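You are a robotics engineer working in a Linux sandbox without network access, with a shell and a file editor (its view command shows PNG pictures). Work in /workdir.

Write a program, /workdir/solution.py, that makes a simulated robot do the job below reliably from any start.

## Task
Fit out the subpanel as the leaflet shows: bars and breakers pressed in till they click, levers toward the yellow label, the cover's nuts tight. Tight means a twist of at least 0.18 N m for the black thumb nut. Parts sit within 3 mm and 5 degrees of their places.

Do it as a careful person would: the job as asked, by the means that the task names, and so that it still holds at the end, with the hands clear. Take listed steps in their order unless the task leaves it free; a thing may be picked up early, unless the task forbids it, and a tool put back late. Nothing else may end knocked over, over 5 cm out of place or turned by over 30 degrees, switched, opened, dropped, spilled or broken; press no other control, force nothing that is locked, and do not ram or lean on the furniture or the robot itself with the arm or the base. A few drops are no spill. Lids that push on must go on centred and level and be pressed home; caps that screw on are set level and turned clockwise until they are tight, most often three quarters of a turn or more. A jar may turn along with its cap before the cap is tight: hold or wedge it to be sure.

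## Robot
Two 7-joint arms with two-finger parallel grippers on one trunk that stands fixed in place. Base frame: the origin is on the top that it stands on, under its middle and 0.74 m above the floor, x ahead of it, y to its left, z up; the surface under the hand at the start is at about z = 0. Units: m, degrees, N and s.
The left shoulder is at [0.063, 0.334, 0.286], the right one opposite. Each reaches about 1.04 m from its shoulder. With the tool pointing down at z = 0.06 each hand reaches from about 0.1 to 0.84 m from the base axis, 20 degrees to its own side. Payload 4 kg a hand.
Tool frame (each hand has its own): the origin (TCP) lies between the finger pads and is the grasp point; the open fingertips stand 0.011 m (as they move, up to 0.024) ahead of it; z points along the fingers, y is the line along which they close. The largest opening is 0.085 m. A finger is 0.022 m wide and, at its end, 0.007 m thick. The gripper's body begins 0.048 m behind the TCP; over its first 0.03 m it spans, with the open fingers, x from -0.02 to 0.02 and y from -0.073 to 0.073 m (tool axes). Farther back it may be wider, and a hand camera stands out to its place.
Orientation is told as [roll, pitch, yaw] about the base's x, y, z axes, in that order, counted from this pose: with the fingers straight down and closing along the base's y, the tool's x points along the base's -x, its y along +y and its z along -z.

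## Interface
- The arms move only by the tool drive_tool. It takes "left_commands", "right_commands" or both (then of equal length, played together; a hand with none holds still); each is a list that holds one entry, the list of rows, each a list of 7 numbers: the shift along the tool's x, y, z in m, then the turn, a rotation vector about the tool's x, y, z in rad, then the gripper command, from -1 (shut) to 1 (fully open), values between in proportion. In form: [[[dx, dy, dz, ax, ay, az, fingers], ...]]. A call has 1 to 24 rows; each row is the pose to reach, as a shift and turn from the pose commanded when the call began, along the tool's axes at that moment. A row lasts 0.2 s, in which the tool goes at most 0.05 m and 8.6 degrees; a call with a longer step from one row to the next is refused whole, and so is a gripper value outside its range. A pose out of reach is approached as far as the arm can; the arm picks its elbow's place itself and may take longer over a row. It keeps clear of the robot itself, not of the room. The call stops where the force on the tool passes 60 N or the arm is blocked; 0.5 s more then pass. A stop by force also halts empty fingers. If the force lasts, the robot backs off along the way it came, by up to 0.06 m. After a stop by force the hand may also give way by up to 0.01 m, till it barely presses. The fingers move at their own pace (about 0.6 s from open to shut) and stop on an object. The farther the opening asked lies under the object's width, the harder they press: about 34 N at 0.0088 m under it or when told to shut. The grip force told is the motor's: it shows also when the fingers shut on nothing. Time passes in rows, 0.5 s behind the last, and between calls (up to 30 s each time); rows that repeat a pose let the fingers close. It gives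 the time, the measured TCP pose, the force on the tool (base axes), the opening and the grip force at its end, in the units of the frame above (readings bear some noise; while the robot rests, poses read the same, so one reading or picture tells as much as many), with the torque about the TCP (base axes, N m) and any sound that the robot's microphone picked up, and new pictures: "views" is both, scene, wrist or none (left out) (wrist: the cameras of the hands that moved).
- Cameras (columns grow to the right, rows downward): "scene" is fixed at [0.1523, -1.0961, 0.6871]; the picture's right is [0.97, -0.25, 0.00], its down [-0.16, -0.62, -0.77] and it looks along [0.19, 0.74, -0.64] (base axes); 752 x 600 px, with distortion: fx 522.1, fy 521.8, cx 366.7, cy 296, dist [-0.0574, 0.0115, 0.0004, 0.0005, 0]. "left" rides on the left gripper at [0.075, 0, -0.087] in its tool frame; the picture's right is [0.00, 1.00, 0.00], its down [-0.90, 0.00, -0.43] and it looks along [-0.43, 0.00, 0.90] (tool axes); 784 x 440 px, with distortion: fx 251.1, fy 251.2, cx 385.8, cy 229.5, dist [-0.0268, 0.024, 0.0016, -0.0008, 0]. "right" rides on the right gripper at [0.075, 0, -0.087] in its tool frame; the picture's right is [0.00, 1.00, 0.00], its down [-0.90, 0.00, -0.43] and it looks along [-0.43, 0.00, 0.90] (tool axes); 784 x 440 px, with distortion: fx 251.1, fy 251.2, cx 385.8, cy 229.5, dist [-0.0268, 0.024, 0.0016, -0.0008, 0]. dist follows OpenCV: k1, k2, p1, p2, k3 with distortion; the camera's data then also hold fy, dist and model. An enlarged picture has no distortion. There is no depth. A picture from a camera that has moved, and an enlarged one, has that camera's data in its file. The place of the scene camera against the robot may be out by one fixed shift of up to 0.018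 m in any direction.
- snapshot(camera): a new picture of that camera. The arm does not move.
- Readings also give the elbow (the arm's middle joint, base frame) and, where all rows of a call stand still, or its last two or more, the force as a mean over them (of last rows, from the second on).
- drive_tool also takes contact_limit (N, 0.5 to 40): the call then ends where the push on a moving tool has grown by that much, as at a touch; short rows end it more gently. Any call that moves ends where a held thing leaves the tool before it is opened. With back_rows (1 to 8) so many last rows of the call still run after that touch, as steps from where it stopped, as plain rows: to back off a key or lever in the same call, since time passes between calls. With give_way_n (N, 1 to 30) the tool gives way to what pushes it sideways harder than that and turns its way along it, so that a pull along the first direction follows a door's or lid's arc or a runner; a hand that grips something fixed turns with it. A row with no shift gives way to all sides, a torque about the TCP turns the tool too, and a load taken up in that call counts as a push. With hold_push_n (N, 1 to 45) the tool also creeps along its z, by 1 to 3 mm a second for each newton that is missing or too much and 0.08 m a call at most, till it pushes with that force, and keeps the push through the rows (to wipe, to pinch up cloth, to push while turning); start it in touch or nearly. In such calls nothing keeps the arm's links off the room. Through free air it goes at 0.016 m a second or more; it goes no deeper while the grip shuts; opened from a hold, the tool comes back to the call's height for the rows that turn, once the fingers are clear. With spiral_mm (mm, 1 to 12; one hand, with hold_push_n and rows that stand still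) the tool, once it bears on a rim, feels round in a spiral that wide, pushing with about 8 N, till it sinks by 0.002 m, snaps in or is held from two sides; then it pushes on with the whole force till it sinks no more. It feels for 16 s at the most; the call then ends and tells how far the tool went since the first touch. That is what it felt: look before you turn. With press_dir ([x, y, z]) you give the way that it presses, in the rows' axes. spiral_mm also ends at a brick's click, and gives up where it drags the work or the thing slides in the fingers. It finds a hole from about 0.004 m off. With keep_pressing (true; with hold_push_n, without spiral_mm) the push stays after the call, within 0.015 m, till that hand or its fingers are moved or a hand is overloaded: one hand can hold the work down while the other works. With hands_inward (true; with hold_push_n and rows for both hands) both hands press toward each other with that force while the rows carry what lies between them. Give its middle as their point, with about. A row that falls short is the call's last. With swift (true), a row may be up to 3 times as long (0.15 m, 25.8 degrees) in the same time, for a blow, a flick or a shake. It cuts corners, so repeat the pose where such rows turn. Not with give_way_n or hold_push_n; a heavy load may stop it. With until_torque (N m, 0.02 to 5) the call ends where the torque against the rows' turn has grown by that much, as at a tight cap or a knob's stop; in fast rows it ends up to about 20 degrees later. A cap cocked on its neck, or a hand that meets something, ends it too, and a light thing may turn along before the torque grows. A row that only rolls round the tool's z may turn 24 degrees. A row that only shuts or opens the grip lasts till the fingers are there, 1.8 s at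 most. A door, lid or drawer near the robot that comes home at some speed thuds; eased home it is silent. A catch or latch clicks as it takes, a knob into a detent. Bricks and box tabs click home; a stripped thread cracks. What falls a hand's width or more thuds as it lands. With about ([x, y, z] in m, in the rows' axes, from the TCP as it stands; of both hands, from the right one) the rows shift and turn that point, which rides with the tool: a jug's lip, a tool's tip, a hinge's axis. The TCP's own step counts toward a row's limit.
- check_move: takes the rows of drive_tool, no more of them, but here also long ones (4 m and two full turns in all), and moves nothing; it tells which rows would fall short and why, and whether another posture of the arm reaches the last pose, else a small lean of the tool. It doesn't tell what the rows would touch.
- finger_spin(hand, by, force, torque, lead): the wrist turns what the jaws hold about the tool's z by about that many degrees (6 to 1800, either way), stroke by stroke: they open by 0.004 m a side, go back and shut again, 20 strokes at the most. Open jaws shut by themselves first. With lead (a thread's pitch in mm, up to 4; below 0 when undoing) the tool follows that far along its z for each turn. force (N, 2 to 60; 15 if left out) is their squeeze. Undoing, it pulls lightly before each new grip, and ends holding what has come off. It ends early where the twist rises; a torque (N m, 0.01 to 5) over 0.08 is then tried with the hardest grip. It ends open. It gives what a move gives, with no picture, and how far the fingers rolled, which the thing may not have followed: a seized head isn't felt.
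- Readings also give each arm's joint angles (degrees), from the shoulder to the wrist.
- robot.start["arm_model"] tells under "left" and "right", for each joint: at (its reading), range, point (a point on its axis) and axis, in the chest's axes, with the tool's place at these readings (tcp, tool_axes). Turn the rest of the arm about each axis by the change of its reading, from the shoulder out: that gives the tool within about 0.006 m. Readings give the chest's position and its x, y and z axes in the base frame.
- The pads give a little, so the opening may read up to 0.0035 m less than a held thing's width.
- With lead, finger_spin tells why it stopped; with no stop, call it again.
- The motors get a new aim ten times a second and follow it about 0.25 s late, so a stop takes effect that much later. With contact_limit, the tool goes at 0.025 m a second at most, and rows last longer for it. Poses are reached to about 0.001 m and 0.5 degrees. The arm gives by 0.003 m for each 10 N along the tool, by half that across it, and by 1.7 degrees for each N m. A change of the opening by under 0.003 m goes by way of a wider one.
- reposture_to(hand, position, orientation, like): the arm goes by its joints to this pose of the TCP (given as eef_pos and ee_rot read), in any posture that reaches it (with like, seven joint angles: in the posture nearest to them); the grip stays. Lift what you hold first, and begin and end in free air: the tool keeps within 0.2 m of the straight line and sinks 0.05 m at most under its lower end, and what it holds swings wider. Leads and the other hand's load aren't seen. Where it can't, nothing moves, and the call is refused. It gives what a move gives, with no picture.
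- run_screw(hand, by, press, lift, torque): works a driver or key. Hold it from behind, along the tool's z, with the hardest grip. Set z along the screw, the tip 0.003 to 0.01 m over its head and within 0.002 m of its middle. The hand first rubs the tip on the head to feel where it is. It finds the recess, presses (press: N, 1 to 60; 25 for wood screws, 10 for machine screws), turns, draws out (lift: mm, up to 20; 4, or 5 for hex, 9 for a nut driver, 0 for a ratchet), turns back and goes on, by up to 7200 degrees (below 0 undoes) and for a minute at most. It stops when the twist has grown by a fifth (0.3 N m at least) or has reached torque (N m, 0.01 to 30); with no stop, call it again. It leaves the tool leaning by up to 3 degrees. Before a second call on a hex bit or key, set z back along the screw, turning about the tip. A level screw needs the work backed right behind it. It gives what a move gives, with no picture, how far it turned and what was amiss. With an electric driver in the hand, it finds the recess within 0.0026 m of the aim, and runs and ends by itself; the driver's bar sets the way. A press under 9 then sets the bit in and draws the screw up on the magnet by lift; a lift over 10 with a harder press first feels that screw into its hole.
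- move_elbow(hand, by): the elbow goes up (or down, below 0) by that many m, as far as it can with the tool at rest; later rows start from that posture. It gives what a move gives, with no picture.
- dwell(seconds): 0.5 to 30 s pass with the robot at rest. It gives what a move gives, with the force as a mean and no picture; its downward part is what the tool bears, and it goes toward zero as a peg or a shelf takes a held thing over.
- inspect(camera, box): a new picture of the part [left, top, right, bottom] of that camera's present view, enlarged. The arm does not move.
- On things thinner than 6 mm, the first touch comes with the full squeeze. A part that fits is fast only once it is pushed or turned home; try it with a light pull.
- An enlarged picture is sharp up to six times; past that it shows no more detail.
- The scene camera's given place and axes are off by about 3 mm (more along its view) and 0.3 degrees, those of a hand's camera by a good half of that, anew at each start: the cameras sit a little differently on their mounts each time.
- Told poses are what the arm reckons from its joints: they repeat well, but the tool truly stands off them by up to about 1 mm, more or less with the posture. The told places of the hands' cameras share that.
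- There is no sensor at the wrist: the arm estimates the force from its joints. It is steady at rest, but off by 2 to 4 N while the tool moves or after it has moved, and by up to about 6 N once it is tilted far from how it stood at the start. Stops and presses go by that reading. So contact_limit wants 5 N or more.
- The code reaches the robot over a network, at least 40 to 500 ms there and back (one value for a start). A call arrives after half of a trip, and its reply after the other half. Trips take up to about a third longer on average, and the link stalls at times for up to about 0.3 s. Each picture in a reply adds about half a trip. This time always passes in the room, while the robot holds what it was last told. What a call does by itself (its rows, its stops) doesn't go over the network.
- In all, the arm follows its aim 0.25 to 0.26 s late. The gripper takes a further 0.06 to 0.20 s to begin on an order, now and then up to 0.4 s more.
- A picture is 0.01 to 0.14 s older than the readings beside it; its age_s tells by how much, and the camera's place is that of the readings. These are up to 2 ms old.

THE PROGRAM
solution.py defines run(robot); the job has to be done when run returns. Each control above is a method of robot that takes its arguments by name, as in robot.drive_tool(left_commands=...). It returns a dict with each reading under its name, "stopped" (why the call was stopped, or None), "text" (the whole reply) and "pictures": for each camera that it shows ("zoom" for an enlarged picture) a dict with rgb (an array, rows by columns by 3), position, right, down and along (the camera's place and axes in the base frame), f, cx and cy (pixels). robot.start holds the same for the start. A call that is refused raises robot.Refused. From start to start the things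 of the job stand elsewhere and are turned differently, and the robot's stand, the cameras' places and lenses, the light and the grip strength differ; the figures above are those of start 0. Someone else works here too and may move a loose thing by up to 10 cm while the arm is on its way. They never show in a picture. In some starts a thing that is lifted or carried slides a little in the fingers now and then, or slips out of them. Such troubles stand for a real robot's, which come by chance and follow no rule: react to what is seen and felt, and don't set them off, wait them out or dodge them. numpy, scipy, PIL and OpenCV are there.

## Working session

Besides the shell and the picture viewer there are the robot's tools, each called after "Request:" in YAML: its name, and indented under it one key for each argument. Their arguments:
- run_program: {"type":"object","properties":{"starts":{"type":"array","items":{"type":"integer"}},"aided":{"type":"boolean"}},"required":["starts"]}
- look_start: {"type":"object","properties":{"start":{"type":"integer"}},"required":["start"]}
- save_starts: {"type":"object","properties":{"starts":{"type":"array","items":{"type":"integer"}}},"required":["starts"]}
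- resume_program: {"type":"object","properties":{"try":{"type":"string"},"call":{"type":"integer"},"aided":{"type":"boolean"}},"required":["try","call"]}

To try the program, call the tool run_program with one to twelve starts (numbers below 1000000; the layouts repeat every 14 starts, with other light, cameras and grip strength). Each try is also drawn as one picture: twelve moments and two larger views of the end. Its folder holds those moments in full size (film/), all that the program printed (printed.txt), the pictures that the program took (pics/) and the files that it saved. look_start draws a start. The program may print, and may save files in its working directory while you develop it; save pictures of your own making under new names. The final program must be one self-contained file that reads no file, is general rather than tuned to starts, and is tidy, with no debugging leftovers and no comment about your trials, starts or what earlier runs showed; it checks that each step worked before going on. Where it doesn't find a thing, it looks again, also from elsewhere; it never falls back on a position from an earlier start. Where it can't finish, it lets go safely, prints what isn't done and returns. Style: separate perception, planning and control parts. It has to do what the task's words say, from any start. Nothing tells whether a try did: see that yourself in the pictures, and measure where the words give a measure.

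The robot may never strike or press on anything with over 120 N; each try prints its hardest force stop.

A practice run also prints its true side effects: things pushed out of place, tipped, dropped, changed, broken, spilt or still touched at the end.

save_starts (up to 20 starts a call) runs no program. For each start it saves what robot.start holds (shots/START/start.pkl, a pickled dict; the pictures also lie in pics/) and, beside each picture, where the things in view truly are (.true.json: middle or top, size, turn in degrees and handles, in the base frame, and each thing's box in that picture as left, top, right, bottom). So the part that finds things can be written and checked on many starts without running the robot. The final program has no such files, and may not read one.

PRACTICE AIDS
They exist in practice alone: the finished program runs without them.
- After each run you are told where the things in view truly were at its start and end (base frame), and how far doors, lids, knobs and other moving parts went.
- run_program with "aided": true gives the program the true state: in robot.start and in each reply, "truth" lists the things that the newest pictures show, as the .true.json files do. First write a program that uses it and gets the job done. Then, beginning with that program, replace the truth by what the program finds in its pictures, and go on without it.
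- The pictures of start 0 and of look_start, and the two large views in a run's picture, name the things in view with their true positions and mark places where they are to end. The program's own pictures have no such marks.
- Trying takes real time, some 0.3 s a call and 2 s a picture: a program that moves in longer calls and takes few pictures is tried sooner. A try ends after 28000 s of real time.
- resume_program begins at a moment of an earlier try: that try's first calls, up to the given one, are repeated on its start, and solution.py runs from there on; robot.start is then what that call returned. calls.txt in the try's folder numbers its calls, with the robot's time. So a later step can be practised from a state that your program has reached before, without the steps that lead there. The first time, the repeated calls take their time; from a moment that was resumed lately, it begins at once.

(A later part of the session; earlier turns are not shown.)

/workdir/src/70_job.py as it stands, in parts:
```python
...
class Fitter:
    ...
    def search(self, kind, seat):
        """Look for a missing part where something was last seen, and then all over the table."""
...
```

Request:
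run_program:
  starts: [88,87,89,90,91,92,93]
  aided: false

```text
start 88: the program ran to its end; ended at 1168 s after 272 calls; force stops 0; side effects: none; picture: runs/034_start88/film.png
truly, at the start (base frame, m): subpanel housing middle [0.297, -0.243, 0.044], turned 178.0 degrees; cable grommet middle [0.088, 0.218, 0.015], turned 24.0 degrees; cable grommet middle [0.219, 0.214, 0.019], turned -42.0 degrees; subpanel cover middle [0.294, -0.594, 0.015], turned 9.0 degrees; green double breaker middle [0.265, 0.335, 0.033], turned -176.0 degrees; red breaker middle [0.348, 0.315, 0.033], turned 72.0 degrees; yellow breaker middle [0.113, -0.047, 0.033], turned 32.0 degrees; blue breaker middle [0.451, 0.082, 0.037], turned 35.0 degrees; red breaker middle [0.3, 0.133, 0.037], turned 29.0 degrees; blue breaker middle [0.116, 0.108, 0.033], turned 172.0 degrees; yellow breaker middle [0.425, 0.217, 0.037], turned -59.0 degrees; white neutral bar middle [0.269, -0.397, 0.012], turned -170.0 degrees; green ground bar middle [0.307, 0.045, 0.016], turned 180.0 degrees; black thumb nut middle [0.178, 0.124, 0.015], turned -86.0 degrees; black thumb nut middle [0.487, -0.021, 0.011], turned -37.0 degrees; brown cover tray middle [0.294, -0.594, 0.007], turned -81.0 degrees
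truly, at the end (base frame, m): subpanel housing middle [0.297, -0.243, 0.044], turned 178.0 degrees; cable grommet middle [0.088, 0.218, 0.015], turned 24.0 degrees; cable grommet middle [0.219, 0.214, 0.019], turned -42.0 degrees; subpanel cover middle [0.294, -0.594, 0.015], turned 9.0 degrees; green double breaker middle [0.265, 0.335, 0.033], turned -176.0 degrees; red breaker middle [0.348, 0.315, 0.033], turned 72.0 degrees; yellow breaker middle [0.113, -0.047, 0.033], turned 32.0 degrees; blue breaker middle [0.451, 0.082, 0.037], turned 35.0 degrees; red breaker middle [0.3, 0.133, 0.037], turned 29.0 degrees; blue breaker middle [0.116, 0.108, 0.033], turned 172.0 degrees; yellow breaker middle [0.425, 0.217, 0.037], turned -59.0 degrees; white neutral bar middle [0.347, -0.404, 0.055], turned -18.0 degrees; green ground bar middle [0.299, -0.177, 0.044], turned 178.0 degrees; black thumb nut middle [0.178, 0.124, 0.015], turned -86.0 degrees; black thumb nut middle [0.487, -0.021, 0.011], turned -37.0 degrees; brown cover tray middle [0.294, -0.594, 0.007], turned -81.0 degrees
green bar: it is not where it was
white bar: it slipped out of the fingers
white bar: it is not where it was
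white bar: none is in sight and within reach
white bar: it is not where it was
white bar: none is in sight and within reach
white bar: none is in sight and within reach
white bar: none is in sight and within reach
white bar: none is in sight and within reach
white bar: none is in sight and within reach
white bar: none is in sight and within reach
white bar: none is in sight and within reach
white bar: it lies otherwise than it seemed
white bar: none is in sight and within reach
white bar: none is in sight and within reach
white bar: none is in sight and within reach
white bar: it has been moved
white bar: none is in sight and within reach
white bar: none is in sight and within reach
Stopped: the white bar could not be fitted. Not done: white bar, green breaker, red breaker, yellow breaker, blue breaker, red breaker, blue breaker, yellow breaker, grommet, grommet, cover, thumb nut, thumb nut.

start 87: the program ran to its end; ended at 1452 s after 681 calls; force stops 0; side effects: none; picture: runs/034_start87/film.png
truly, at the start (base frame, m): subpanel housing middle [0.346, 0.22, 0.044], turned -91.0 degrees; cable grommet middle [0.043, 0.603, 0.015], turned -112.0 degrees; cable grommet middle [0.126, 0.213, 0.015], turned 173.0 degrees; subpanel cover middle [0.287, -0.211, 0.015], turned 2.0 degrees; green double breaker middle [0.33, 0.478, 0.037], turned -90.0 degrees; red breaker middle [0.239, 0.47, 0.037], turned 37.0 degrees; yellow breaker middle [0.425, 0.514, 0.037], turned -90.0 degrees; blue breaker middle [0.096, 0.521, 0.033], turned 68.0 degrees; red breaker middle [0.4, 0.749, 0.033], turned 8.0 degrees; blue breaker middle [0.333, 0.555, 0.037], turned 176.0 degrees; yellow breaker middle [0.328, 0.735, 0.033], turned 75.0 degrees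; white neutral bar middle [0.189, -0.015, 0.012], turned 160.0 degrees; green ground bar middle [0.206, 0.703, 0.012], turned 143.0 degrees; black thumb nut middle [0.189, 0.609, 0.015], turned 88.0 degrees; black thumb nut middle [0.153, 0.413, 0.011], turned 159.0 degrees; subpanel leaflet middle [0.59, 0.168, 0.133], turned -89.0 degrees
truly, at the end (base frame, m): subpanel housing middle [0.346, 0.221, 0.044], turned -91.0 degrees; cable grommet middle [0.349, 0.373, 0.056], turned 90.0 degrees; cable grommet middle [0.344, 0.068, 0.056], turned -91.0 degrees; subpanel cover middle [0.345, 0.221, 0.083], turned 89.0 degrees; green double breaker middle [0.347, 0.297, 0.063], turned -91.0 degrees; red breaker middle [0.346, 0.183, 0.063], turned -92.0 degrees; yellow breaker middle [0.346, 0.233, 0.063], turned -91.0 degrees; blue breaker middle [0.345, 0.157, 0.063], turned -91.0 degrees; red breaker middle [0.347, 0.259, 0.063], turned -91.0 degrees; blue breaker middle [0.346, 0.208, 0.063], turned -91.0 degrees; yellow breaker middle [0.345, 0.132, 0.063], turned -91.0 degrees; green ground bar middle [0.28, 0.222, 0.044], turned 89.0 degrees; black thumb nut middle [0.274, 0.356, 0.085], turned -22.0 degrees; black thumb nut middle [0.418, 0.086, 0.085], turned 159.0 degrees; cream breaker tray middle [0.325, 0.54, 0.007], turned -90.0 degrees
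thumb nut: the housing is not where it was
The subpanel is fitted out.

start 89: the program ran to its end; ended at 1205 s after 607 calls; force stops 1, the hardest at 60 N; side effects: none; picture: runs/034_start89/film.png
truly, at the start (base frame, m): subpanel housing middle [0.368, 0.219, 0.044], turned -82.0 degrees; cable grommet middle [0.105, 0.418, 0.015], turned 146.0 degrees; subpanel cover middle [0.287, -0.226, 0.015], turned -3.0 degrees; green double breaker middle [0.33, 0.478, 0.037], turned -90.0 degrees; red breaker middle [0.312, 0.543, 0.037], turned 86.0 degrees; yellow breaker middle [0.431, 0.482, 0.037], turned -121.0 degrees; blue breaker middle [0.101, 0.513, 0.033], turned 177.0 degrees; red breaker middle [0.322, 0.724, 0.033], turned 122.0 degrees; blue breaker middle [0.547, 0.49, 0.033], turned 23.0 degrees; yellow breaker middle [0.425, 0.566, 0.037], turned -90.0 degrees; white neutral bar middle [0.183, -0.028, 0.012], turned 14.0 degrees; green ground bar middle [0.247, 0.54, 0.016], turned -90.0 degrees; black thumb nut middle [0.43, 0.611, 0.015], turned -141.0 degrees; black thumb nut middle [0.128, 0.68, 0.011], turned 132.0 degrees; subpanel leaflet middle [0.628, 0.198, 0.133], turned -88.0 degrees; cream breaker tray middle [0.325, 0.54, 0.007], turned -90.0 degrees
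truly, at the end (base frame, m): subpanel housing middle [0.367, 0.219, 0.044], turned -81.0 degrees; cable grommet middle [0.391, 0.068, 0.056], turned 99.0 degrees; cable grommet middle [0.344, 0.37, 0.056], turned 99.0 degrees; subpanel cover middle [0.368, 0.22, 0.083], turned 99.0 degrees; green double breaker middle [0.356, 0.294, 0.063], turned -81.0 degrees; red breaker middle [0.373, 0.181, 0.063], turned -81.0 degrees; yellow breaker middle [0.381, 0.131, 0.063], turned -81.0 degrees; blue breaker middle [0.377, 0.156, 0.063], turned -81.0 degrees; red breaker middle [0.362, 0.256, 0.063], turned -82.0 degrees; blue breaker middle [0.369, 0.206, 0.063], turned -81.0 degrees; yellow breaker middle [0.366, 0.231, 0.063], turned -81.0 degrees; white neutral bar middle [0.433, 0.229, 0.044], turned 99.0 degrees; green ground bar middle [0.302, 0.209, 0.044], turned -82.0 degrees; black thumb nut middle [0.274, 0.34, 0.085], turned 146.0 degrees; black thumb nut middle [0.461, 0.098, 0.085], turned -138.0 degrees; cream breaker tray middle [0.325, 0.54, 0.007], turned -90.0 degrees
The subpanel is fitted out.

start 90: the program ran to its end; ended at 1391 s after 598 calls; force stops 0; side effects: none; picture: runs/034_start90/film.png
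truly, at the start (base frame, m): subpanel housing middle [0.43, 0.174, 0.044], turned -85.0 degrees; cable grommet middle [0.482, 0.674, 0.015], turned -144.0 degrees; cable grommet middle [0.258, 0.075, 0.015], turned -116.0 degrees; subpanel cover middle [0.338, -0.271, 0.015], turned 11.0 degrees; green double breaker middle [0.38, 0.428, 0.037], turned -90.0 degrees; red breaker middle [0.475, 0.568, 0.037], turned -90.0 degrees; yellow breaker middle [0.475, 0.464, 0.037], turned -90.0 degrees; blue breaker middle [0.237, 0.687, 0.033], turned -160.0 degrees; red breaker middle [0.304, 0.455, 0.037], turned 179.0 degrees; blue breaker middle [0.475, 0.412, 0.037], turned -90.0 degrees; yellow breaker middle [0.419, 0.678, 0.033], turned 180.0 degrees; white neutral bar middle [0.455, -0.056, 0.012], turned 156.0 degrees; green ground bar middle [0.165, 0.371, 0.012], turned 80.0 degrees; black thumb nut middle [0.203, 0.215, 0.011], turned -22.0 degrees; black thumb nut middle [0.23, 0.333, 0.011], turned -176.0 degrees; cream breaker tray middle [0.375, 0.49, 0.007], turned -90.0 degrees
truly, at the end (base frame, m): subpanel housing middle [0.43, 0.174, 0.044], turned -85.0 degrees; cable grommet middle [0.416, 0.326, 0.056], turned 95.0 degrees; cable grommet middle [0.445, 0.021, 0.056], turned -85.0 degrees; subpanel cover middle [0.431, 0.174, 0.083], turned 95.0 degrees; green double breaker middle [0.423, 0.25, 0.063], turned -85.0 degrees; red breaker middle [0.427, 0.212, 0.063], turned -85.0 degrees; yellow breaker middle [0.429, 0.186, 0.063], turned -84.0 degrees; blue breaker middle [0.436, 0.111, 0.063], turned -85.0 degrees; red breaker middle [0.434, 0.136, 0.063], turned -84.0 degrees; blue breaker middle [0.431, 0.161, 0.063], turned -85.0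 degrees; yellow breaker middle [0.438, 0.085, 0.063], turned -85.0 degrees; white neutral bar middle [0.496, 0.18, 0.044], turned 95.0 degrees; black thumb nut middle [0.516, 0.047, 0.085], turned -81.0 degrees; black thumb nut middle [0.344, 0.3, 0.085], turned 124.0 degrees; cream breaker tray middle [0.375, 0.49, 0.007], turned -90.0 degrees
green bar: it is not where it was
The subpanel is fitted out.

start 91: the program ran to its end; ended at 1539 s after 667 calls; force stops 0; side effects: none; picture: runs/034_start91/film.png
truly, at the start (base frame, m): subpanel housing middle [0.328, 0.125, 0.044], turned -169.0 degrees; cable grommet middle [0.175, 0.592, 0.015], turned 19.0 degrees; cable grommet middle [0.157, 0.337, 0.015], turned 112.0 degrees; subpanel cover middle [0.323, -0.266, 0.015], turned -7.0 degrees; green double breaker middle [0.142, 0.519, 0.033], turned 76.0 degrees; red breaker middle [0.277, 0.66, 0.033], turned 94.0 degrees; yellow breaker middle [0.288, 0.565, 0.037], turned 117.0 degrees; blue breaker middle [0.406, 0.536, 0.037], turned 5.0 degrees; red breaker middle [0.438, 0.707, 0.033], turned -147.0 degrees; blue breaker middle [0.475, 0.412, 0.037], turned -90.0 degrees; yellow breaker middle [0.466, 0.533, 0.037], turned 162.0 degrees; white neutral bar middle [0.445, -0.091, 0.012], turned -178.0 degrees; green ground bar middle [0.335, 0.461, 0.016], turned -7.0 degrees; black thumb nut middle [0.24, 0.448, 0.016], turned -134.0 degrees; black thumb nut middle [0.137, 0.441, 0.011], turned -26.0 degrees; subpanel leaflet middle [0.659, 0.124, 0.133], turned -82.0 degrees
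truly, at the end (base frame, m): subpanel housing middle [0.328, 0.126, 0.044], turned -169.0 degrees; cable grommet middle [0.478, 0.155, 0.056], turned 11.0 degrees; cable grommet middle [0.179, 0.097, 0.056], turned -169.0 degrees; subpanel cover middle [0.327, 0.125, 0.083], turned -169.0 degrees; green double breaker middle [0.403, 0.14, 0.063], turned -169.0 degrees; red breaker middle [0.291, 0.118, 0.063], turned -169.0 degrees; yellow breaker middle [0.241, 0.108, 0.063], turned -169.0 degrees; blue breaker middle [0.266, 0.113, 0.063], turned -169.0 degrees; red breaker middle [0.366, 0.133, 0.063], turned -169.0 degrees; blue breaker middle [0.316, 0.123, 0.063], turned -169.0 degrees; yellow breaker middle [0.341, 0.128, 0.063], turned -169.0 degrees; white neutral bar middle [0.341, 0.061, 0.044], turned -169.0 degrees; green ground bar middle [0.316, 0.19, 0.044], turned 11.0 degrees; black thumb nut middle [0.211, 0.027, 0.085], turned -13.0 degrees; black thumb nut middle [0.445, 0.224, 0.085], turned -88.0 degrees; cream breaker tray middle [0.375, 0.49, 0.007], turned -90.0 degrees
thumb nut: it lies otherwise than it seemed
The subpanel is fitted out.

start 92: the program ran to its end; ended at 1279 s after 628 calls; force stops 0; side effects: none; picture: runs/034_start92/film.png
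truly, at the start (base frame, m): subpanel housing middle [0.302, 0.15, 0.044], turned 0.0 degrees; cable grommet middle [0.229, 0.645, 0.015], turned 60.0 degrees; cable grommet middle [0.28, 0.574, 0.019], turned 126.0 degrees; subpanel cover middle [0.368, -0.228, 0.015], turned 10.0 degrees; green double breaker middle [0.397, 0.418, 0.037], turned -87.0 degrees; red breaker middle [0.54, 0.296, 0.033], turned 6.0 degrees; yellow breaker middle [0.49, 0.458, 0.037], turned -87.0 degrees; blue breaker middle [0.391, 0.552, 0.037], turned -87.0 degrees; red breaker middle [0.158, 0.365, 0.033], turned 123.0 degrees; blue breaker middle [0.493, 0.406, 0.037], turned -87.0 degrees; yellow breaker middle [0.491, 0.564, 0.037], turned -48.0 degrees; white neutral bar middle [0.226, -0.014, 0.012], turned -149.0 degrees; green ground bar middle [0.396, 0.673, 0.012], turned 153.0 degrees; black thumb nut middle [0.313, 0.504, 0.015], turned -56.0 degrees; black thumb nut middle [0.099, 0.474, 0.011], turned -76.0 degrees; cream breaker tray middle [0.389, 0.48, 0.007], turned -87.0 degrees
truly, at the end (base frame, m): subpanel housing middle [0.301, 0.151, 0.044], turned 0.0 degrees; cable grommet middle [0.455, 0.152, 0.056], turned 0.0 degrees; cable grommet middle [0.148, 0.15, 0.056], turned 1.0 degrees; subpanel cover middle [0.302, 0.151, 0.083], turned 0.0 degrees; green double breaker middle [0.225, 0.15, 0.063], turned 0.0 degrees; red breaker middle [0.263, 0.151, 0.063], turned 0.0 degrees; yellow breaker middle [0.39, 0.152, 0.063], turned 1.0 degrees; blue breaker middle [0.365, 0.151, 0.063], turned 1.0 degrees; red breaker middle [0.34, 0.151, 0.063], turned 0.0 degrees; blue breaker middle [0.314, 0.151, 0.063], turned 0.0 degrees; yellow breaker middle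 [0.289, 0.151, 0.063], turned 0.0 degrees; green ground bar middle [0.302, 0.085, 0.044], turned 0.0 degrees; black thumb nut middle [0.168, 0.076, 0.085], turned 170.0 degrees; black thumb nut middle [0.435, 0.226, 0.085], turned -119.0 degrees; cream breaker tray middle [0.389, 0.48, 0.007], turned -87.0 degrees
The subpanel is fitted out.

start 93: the program ran to its end; ended at 1375 s after 650 calls; force stops 0; side effects: none; picture: runs/034_start93/film.png
truly, at the start (base frame, m): subpanel housing middle [0.392, 0.17, 0.044], turned -87.0 degrees; cable grommet middle [0.504, 0.659, 0.015], turned 67.0 degrees; cable grommet middle [0.235, 0.437, 0.019], turned -26.0 degrees; subpanel cover middle [0.352, -0.254, 0.015], turned 12.0 degrees; green double breaker middle [0.131, 0.48, 0.033], turned 55.0 degrees; red breaker middle [0.475, 0.568, 0.037], turned -90.0 degrees; yellow breaker middle [0.462, 0.437, 0.037], turned -152.0 degrees; blue breaker middle [0.324, 0.561, 0.037], turned 161.0 degrees; red breaker middle [0.108, 0.583, 0.033], turned -43.0 degrees; blue breaker middle [0.176, 0.197, 0.033], turned 16.0 degrees; yellow breaker middle [0.361, 0.702, 0.033], turned -55.0 degrees; white neutral bar middle [0.489, -0.077, 0.012], turned -177.0 degrees; green ground bar middle [0.37, 0.462, 0.016], turned 150.0 degrees; black thumb nut middle [0.444, 0.659, 0.011], turned 71.0 degrees; black thumb nut middle [0.139, 0.328, 0.011], turned 54.0 degrees; cream breaker tray middle [0.375, 0.49, 0.007], turned -90.0 degrees
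truly, at the end (base frame, m): subpanel housing middle [0.392, 0.169, 0.044], turned -87.0 degrees; cable grommet middle [0.383, 0.322, 0.056], turned -87.0 degrees; cable grommet middle [0.4, 0.016, 0.056], turned -87.0 degrees; subpanel cover middle [0.391, 0.169, 0.083], turned 93.0 degrees; green double breaker middle [0.387, 0.245, 0.063], turned -87.0 degrees; red breaker middle [0.389, 0.207, 0.063], turned -87.0 degrees; yellow breaker middle [0.396, 0.08, 0.063], turned -87.0 degrees; blue breaker middle [0.392, 0.156, 0.063], turned -87.0 degrees; red breaker middle [0.394, 0.131, 0.063], turned -87.0 degrees; blue breaker middle [0.395, 0.106, 0.063], turned -87.0 degrees; yellow breaker middle [0.391, 0.182, 0.063], turned -87.0 degrees; white neutral bar middle [0.457, 0.173, 0.044], turned -87.0 degrees; green ground bar middle [0.326, 0.165, 0.044], turned 93.0 degrees; black thumb nut middle [0.31, 0.299, 0.085], turned -45.0 degrees; black thumb nut middle [0.473, 0.039, 0.085], turned -14.0 degrees; cream breaker tray middle [0.375, 0.49, 0.007], turned -90.0 degrees
green breaker: it slipped out of the fingers
The subpanel is fitted out.
```

View /workdir/runs/034_start88/film.png

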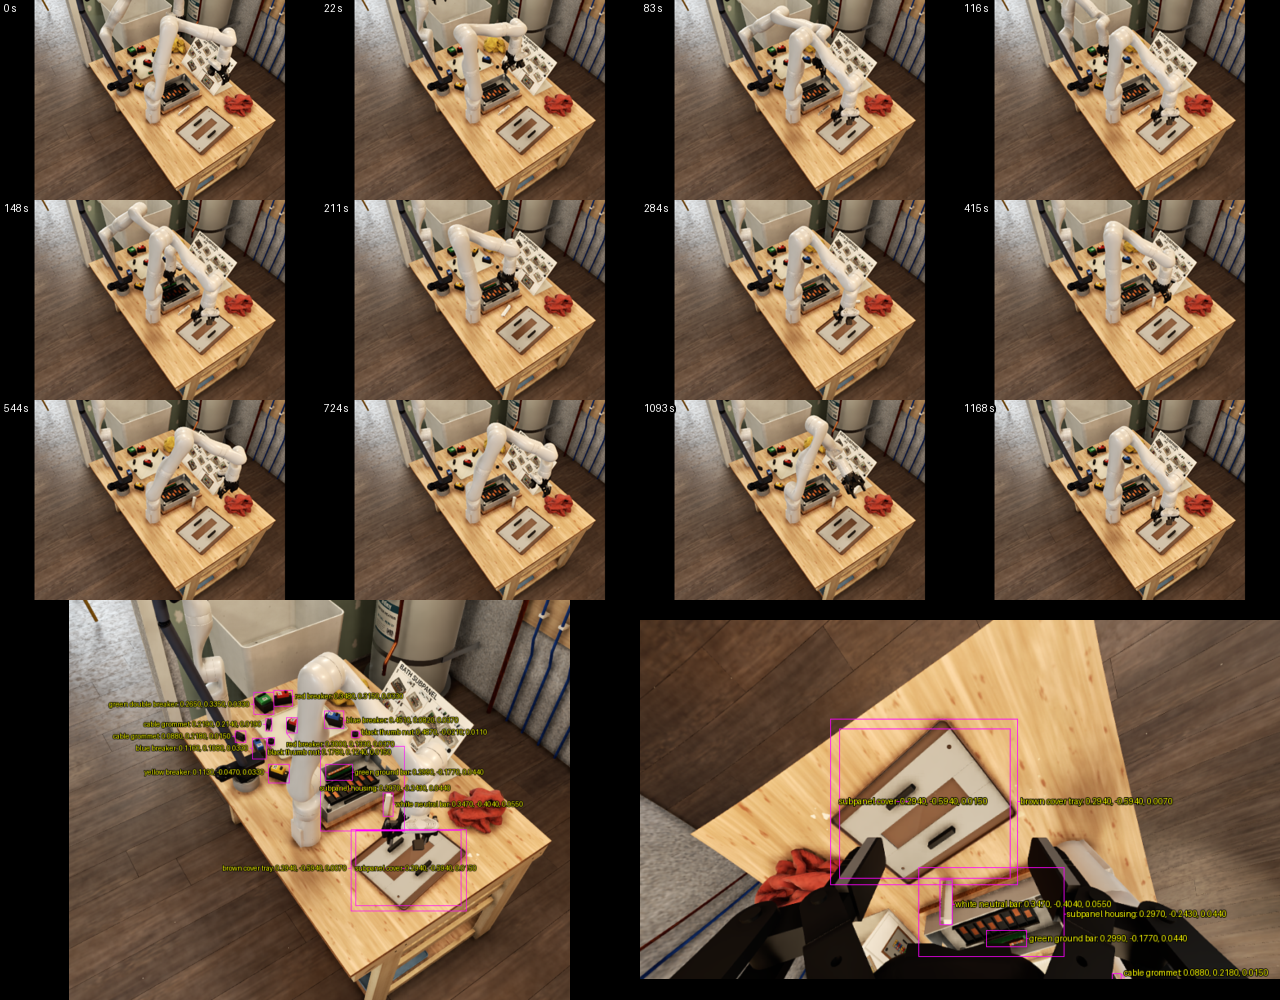

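```bash
cd /workdir; grep "== layout" /tmp/m0.txt /tmp/m1.txt | cut -c1-90; cat runs/034_start88/calls.txt | cut -c1-150 | sed -n 60,275p; ls runs/034_start88/pics | wc -l
```

```text
/tmp/m0.txt:== layout 4 done 14 sim 1255 calls 628 pics 103 real 104 ['slid [0.1 -0.0 2.4 
/tmp/m0.txt:== layout 0 done 14 sim 1163 calls 607 pics 109 real 134 ['slid [-2.6 -0.0 -2.
/tmp/m0.txt:== layout 1 done 14 sim 939 calls 488 pics 86 real 96 ['moved red breaker to [
/tmp/m0.txt:== layout 2 done 14 sim 1393 calls 742 pics 127 real 228 ['dropped green bar f
/tmp/m0.txt:== layout 3 done 14 sim 1110 calls 597 pics 103 real 120 ['slid [1.2 -0.0 -0.5
/tmp/m0.txt:== layout 5 done 14 sim 1211 calls 627 pics 112 real 162 ['dropped green bar f
/tmp/m0.txt:== layout 6 done 14 sim 920 calls 495 pics 87 real 103 ['slid [-1.9 -0.0 -0.4 
/tmp/m1.txt:== layout 7 done 14 sim 1591 calls 836 pics 156 real 228 ['slid [-1.0 0.0 -1.2
/tmp/m1.txt:== layout 8 done 14 sim 1187 calls 620 pics 107 real 120 ['dropped yellow brea
/tmp/m1.txt:== layout 9 done 14 sim 1242 calls 650 pics 114 real 151 ['moved green bar to 
/tmp/m1.txt:== layout 10 done 10 sim 1184 calls 639 pics 116 real 200 ['dropped white bar 
/tmp/m1.txt:== layout 11 done 14 sim 1498 calls 762 pics 131 real 214 ['dropped green bar 
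/tmp/m1.txt:== layout 12 done 14 sim 1080 calls 568 pics 100 real 285 ['moved green bar to
/tmp/m1.txt:== layout 13 done 14 sim 1315 calls 686 pics 120 real 114 ['moved yellow break
60 147.9 s drive_tool
61 148.1 s inspect
62 149.6 s drive_tool
63 150.7 s drive_tool
64 151.8 s drive_tool
65 154.3 s drive_tool
66 155.6 s drive_tool
67 157.9 s drive_tool
68 158.1 s inspect
69 164.6 s reposture_to
70 168.5 s reposture_to
71 172.4 s reposture_to
72 173.3 s drive_tool
73 173.5 s inspect
74 177.6 s reposture_to
75 178.5 s drive_tool
76 178.7 s inspect
77 183.1 s reposture_to
78 183.9 s drive_tool
79 184.1 s inspect
80 190.0 s reposture_to
81 190.9 s drive_tool
82 191.1 s inspect
83 193.2 s drive_tool
84 198.7 s drive_tool
85 198.8 s inspect
86 200.5 s drive_tool
87 203.8 s drive_tool
88 205.1 s drive_tool
89 207.8 s drive_tool
90 209.7 s reposture_to
91 211.2 s drive_tool
92 211.4 s inspect
93 237.8 s reposture_to
94 238.7 s drive_tool
95 238.8 s inspect
96 243.0 s drive_tool
97 248.5 s drive_tool
98 248.7 s inspect
99 250.2 s drive_tool
100 251.3 s drive_tool
101 252.4 s drive_tool
102 255.7 s drive_tool
103 256.8 s drive_tool
104 259.5 s drive_tool
105 262.3 s reposture_to
106 263.2 s drive_tool
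107 263.4 s inspect
108 264.6 s drive_tool
109 270.1 s drive_tool
110 271.4 s drive_tool
111 274.0 s drive_tool
112 275.1 s drive_tool
113 277.7 s drive_tool
114 284.5 s reposture_to
115 287.1 s reposture_to
116 289.4 s reposture_to
117 292.7 s reposture_to
118 295.1 s reposture_to
119 297.4 s drive_tool
120 297.5 s inspect
121 300.4 s drive_tool
122 306.1 s drive_tool
123 306.3 s inspect
124 307.8 s drive_tool
125 308.9 s drive_tool
126 309.9 s drive_tool
127 313.2 s drive_tool
128 314.3 s drive_tool
129 317.0 s drive_tool
130 320.9 s reposture_to
131 324.8 s reposture_to
132 325.6 s drive_tool
133 325.8 s inspect
134 327.1 s drive_tool
135 332.6 s drive_tool
136 333.9 s drive_tool
137 336.6 s drive_tool
138 337.7 s drive_tool
139 339.6 s drive_tool
140 344.7 s reposture_to
141 348.3 s reposture_to
142 351.4 s reposture_to
143 352.9 s drive_tool
144 353.1 s inspect
145 356.5 s drive_tool
146 362.0 s drive_tool
147 362.2 s inspect
148 364.8 s drive_tool
149 366.2 s drive_tool
150 366.4 s inspect
151 380.2 s reposture_to
152 381.1 s drive_tool
153 381.3 s inspect
154 395.1 s reposture_to
155 396.0 s drive_tool
156 396.2 s inspect
157 414.9 s reposture_to
158 415.8 s drive_tool
159 415.9 s inspect
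160 446.8 s reposture_to
161 447.7 s drive_tool
162 447.8 s inspect
163 451.5 s drive_tool
164 457.0 s drive_tool
165 457.2 s inspect
166 459.3 s drive_tool
167 460.8 s drive_tool
168 461.0 s inspect
169 472.4 s reposture_to
170 473.3 s drive_tool
171 473.5 s inspect
172 490.0 s reposture_to
173 490.9 s drive_tool
174 491.1 s inspect
175 511.3 s reposture_to
176 512.2 s drive_tool
177 512.4 s inspect
178 527.9 s reposture_to
179 528.8 s drive_tool
180 529.0 s inspect
181 544.3 s reposture_to
182 545.1 s drive_tool
183 545.3 s inspect
184 563.5 s reposture_to
185 564.4 s drive_tool
186 564.5 s inspect
187 592.9 s reposture_to
188 593.8 s drive_tool
189 594.0 s inspect
190 607.5 s reposture_to
191 608.4 s drive_tool
192 608.6 s inspect
193 628.4 s reposture_to
194 629.3 s drive_tool
195 629.5 s inspect
196 660.5 s drive_tool
197 660.6 s inspect
198 675.7 s reposture_to
199 676.6 s drive_tool
200 676.8 s inspect
201 692.1 s reposture_to
202 693.0 s drive_tool
203 693.2 s inspect
204 724.1 s reposture_to
205 725.1 s drive_tool
206 725.3 s inspect
207 740.4 s reposture_to
208 741.3 s drive_tool
209 741.5 s inspect
210 757.5 s reposture_to
211 758.4 s drive_tool
212 758.6 s inspect
213 789.6 s reposture_to
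214 790.5 s drive_tool
215 790.7 s inspect
216 806.1 s reposture_to
217 807.0 s drive_tool
218 807.2 s inspect
219 822.2 s reposture_to
220 823.1 s drive_tool
221 823.3 s inspect
222 854.8 s reposture_to
223 855.7 s drive_tool
224 855.9 s inspect
225 870.3 s reposture_to
226 871.2 s drive_tool
227 871.4 s inspect
228 885.6 s reposture_to
229 886.5 s drive_tool
230 886.6 s inspect
231 915.2 s reposture_to
232 916.1 s drive_tool
233 916.2 s inspect
234 918.9 s inspect
235 923.4 s reposture_to
236 924.3 s drive_tool
237 924.5 s inspect
238 940.5 s reposture_to
239 941.4 s drive_tool
240 941.6 s inspect
241 955.4 s reposture_to
242 956.3 s drive_tool
243 956.4 s inspect
244 971.9 s reposture_to
245 972.8 s drive_tool
246 973.0 s inspect
247 988.4 s reposture_to
248 989.3 s drive_tool
249 989.5 s inspect
250 1020.8 s reposture_to
251 1021.8 s drive_tool
252 1022.0 s inspect
253 1037.5 s reposture_to
254 1038.4 s drive_tool
255 1038.6 s inspect
256 1054.5 s reposture_to
257 1055.3 s drive_tool
258 1055.5 s inspect
259 1089.9 s reposture_to
260 1090.8 s drive_tool
261 1091.0 s inspect
262 1093.4 s inspect
263 1100.0 s reposture_to
264 1100.8 s drive_tool
265 1101.0 s inspect
266 1117.1 s reposture_to
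267 1118.0 s drive_tool
268 1118.2 s inspect
269 1133.5 s reposture_to
270 1134.5 s drive_tool
271 1134.6 s inspect
272 1167.5 s reposture_to
154
```

```bash
cd /workdir; ls runs/034_start88/pics | grep png | tr '\n' ' '; grep -B30 "== layout 10" /tmp/m1.txt | cut -c1-900 | tail -32; python3 - <<'E'
import cv2, numpy as np, glob
fs=sorted(glob.glob('/workdir/runs/034_start88/pics/*.png'))
import re
sel=[f for f in fs if 60<=int(re.search(r'/(\d+)_',f).group(1))<=170]
print(len(sel))
E
```

```text
000_left.png 000_right.png 000_scene.png 009_zoom.png 013_zoom.png 017_zoom.png 023_zoom.png 027_zoom.png 031_zoom.png 035_zoom.png 039_zoom.png 043_zoom.png 047_zoom.png 051_zoom.png 054_zoom.png 058_zoom.png 062_zoom.png 073_zoom.png 079_zoom.png 087_zoom.png 093_zoom.png 097_zoom.png 100_zoom.png 104_zoom.png 107_zoom.png 116_zoom.png 120_zoom.png 123_zoom.png 133_zoom.png 148_zoom.png 152_zoom.png 163_zoom.png 176_zoom.png 179_zoom.png 182_zoom.png 186_zoom.png 189_zoom.png 193_zoom.png 197_zoom.png 200_zoom.png 203_zoom.png 207_zoom.png 210_zoom.png 214_zoom.png 217_zoom.png 221_zoom.png 224_zoom.png 228_zoom.png 231_zoom.png 235_zoom.png 237_zoom.png 241_zoom.png 244_zoom.png 248_zoom.png 251_zoom.png 254_zoom.png 258_zoom.png 261_zoom.png 264_zoom.png 268_zoom.png 271_zoom.png 274_zoom.png 278_zoom.png 279_zoom.png 282_zoom.png 285_zoom.png 288_zoom.png 292_zoom.png 295_zoom.png 298_zoom.png 302_zoom.png 305_zoom.png 308_zoom.png 309_zoom.png 313_zoom.png 316_zoom.png 319_zoom.png layout 10
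   !! t=132 dropped white bar from 0.133
      lies at [461.7 -814.7 7.0 | 90.00 0.00 -27.61]
white bar: it slipped out of the fingers
   152 white bar ('right', 'relay [149.0 -604.3 55.0 | 90.00 90.00 0.00]', 'hold 16 cost 87') 4.1s
   193 white bar ('right', 'relay [149.0 -670.5 0.0 | 0.00 0.00 150.00]', 'hold 14 cost 85') 1.4s
white bar: it is not where it was
   214 white bar ('right', 'relay [149.0 -670.5 0.0 | 0.00 0.00 30.00]', 'hold 14 cost 83') 1.3s
   !! t=298 moved green breaker to [315.0 30.2 4.0 | 0.00 0.00 -77.35]
green breaker: it is not where it was
   !! t=363 slid [-3.1 -0.0 -0.1 | 0.00 7.65 0.00]
   !! t=588 moved yellow breaker to [472.3 153.8 4.0 | 0.00 0.00 -83.78]
yellow breaker: it is not where it was
   !! t=667 dropped grommet from 0.131
      lies at [217.5 8.0 20.1 | 90.00 0.00 9.92]
grommet: it slipped out of the fingers
   !! t=691 slid [-2.5 -0.0 2.8 | 0.00 -1.24 0.00]
   !! t=703 part on housing (limit 8)
   !! t=704 part on housing (limit 16)
grommet: it does not go into its seat
grommet: it does not go into its seat
grommet: it does not go into its seat
   !! t=1041 dropped grommet from -0.000
      lies at [261.3 -88.6 30.0 | 180.00 0.00 -75.17]
grommet: it is not where it was
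   !! t=1089 dropped grommet from 0.044
      lies in the housing at [-129.2 10.4 28.0 | 3.90 -10.97 -168.39] [386.6 -425.6 28.0 | 3.90 -10.97 -74.39]
grommet: it has not stayed in its seat
  1171 grommet ('left', 'relay [365.0 -67.5 0.0 | 0.00 0.00 120.00]', 'hold 8 cost 41') 2.5s
Stopped: need at least one array to concatenate. Not done: grommet, cover, thumb nut, thumb nut.
== layout 10 done 10 sim 1184 calls 639 pics 116 real 200 ['dropped white bar from 0.133', 'moved green breaker to [315.0 30.2 4.0 | 0.00 0.00 -77.35]', 'slid [-3.1 -0.0 -0.1 | 0.00 7.65 0.00]', 'moved yellow breaker to [472.3 153.8 4.0 | 0.00 0.00 -83.78]', 'dropped grommet from 0.131', 'slid [-2.5 -0.0 2.8 | 0.00 -1.24 0.00]', 'part on housing (limit 8)', 'part on housing (limit 16)', 'dropped grommet from -0.000', 'dropped grommet from 0.044']
0
```

```bash
cd /workdir; cat > /tmp/mont.py <<'E'
import cv2, numpy as np, sys
d, out, cols = sys.argv[1], sys.argv[2], int(sys.argv[3])
ims=[]
for n in sys.argv[4:]:
    im=cv2.imread(f'{d}/pics/{int(n):03d}_zoom.png'); im=cv2.resize(im,(620,348)); cv2.putText(im,n,(5,25),0,0.8,(0,255,255),2); ims.append(im)
while len(ims)%cols: ims.append(ims[0]*0)
cv2.imwrite(out,np.vstack([np.hstack(ims[i:i+cols]) for i in range(0,len(ims),cols)]))
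E
python3 /tmp/mont.py runs/034_start88 /tmp/a.png 3 87 93 97 100 104 107 116 120 123 133 148 152; python3 /tmp/mont.py runs/034_start88 /tmp/b.png 3 163 176 179 182 186 189 193 197 200 203 207 210
```

```text
(no output)
```

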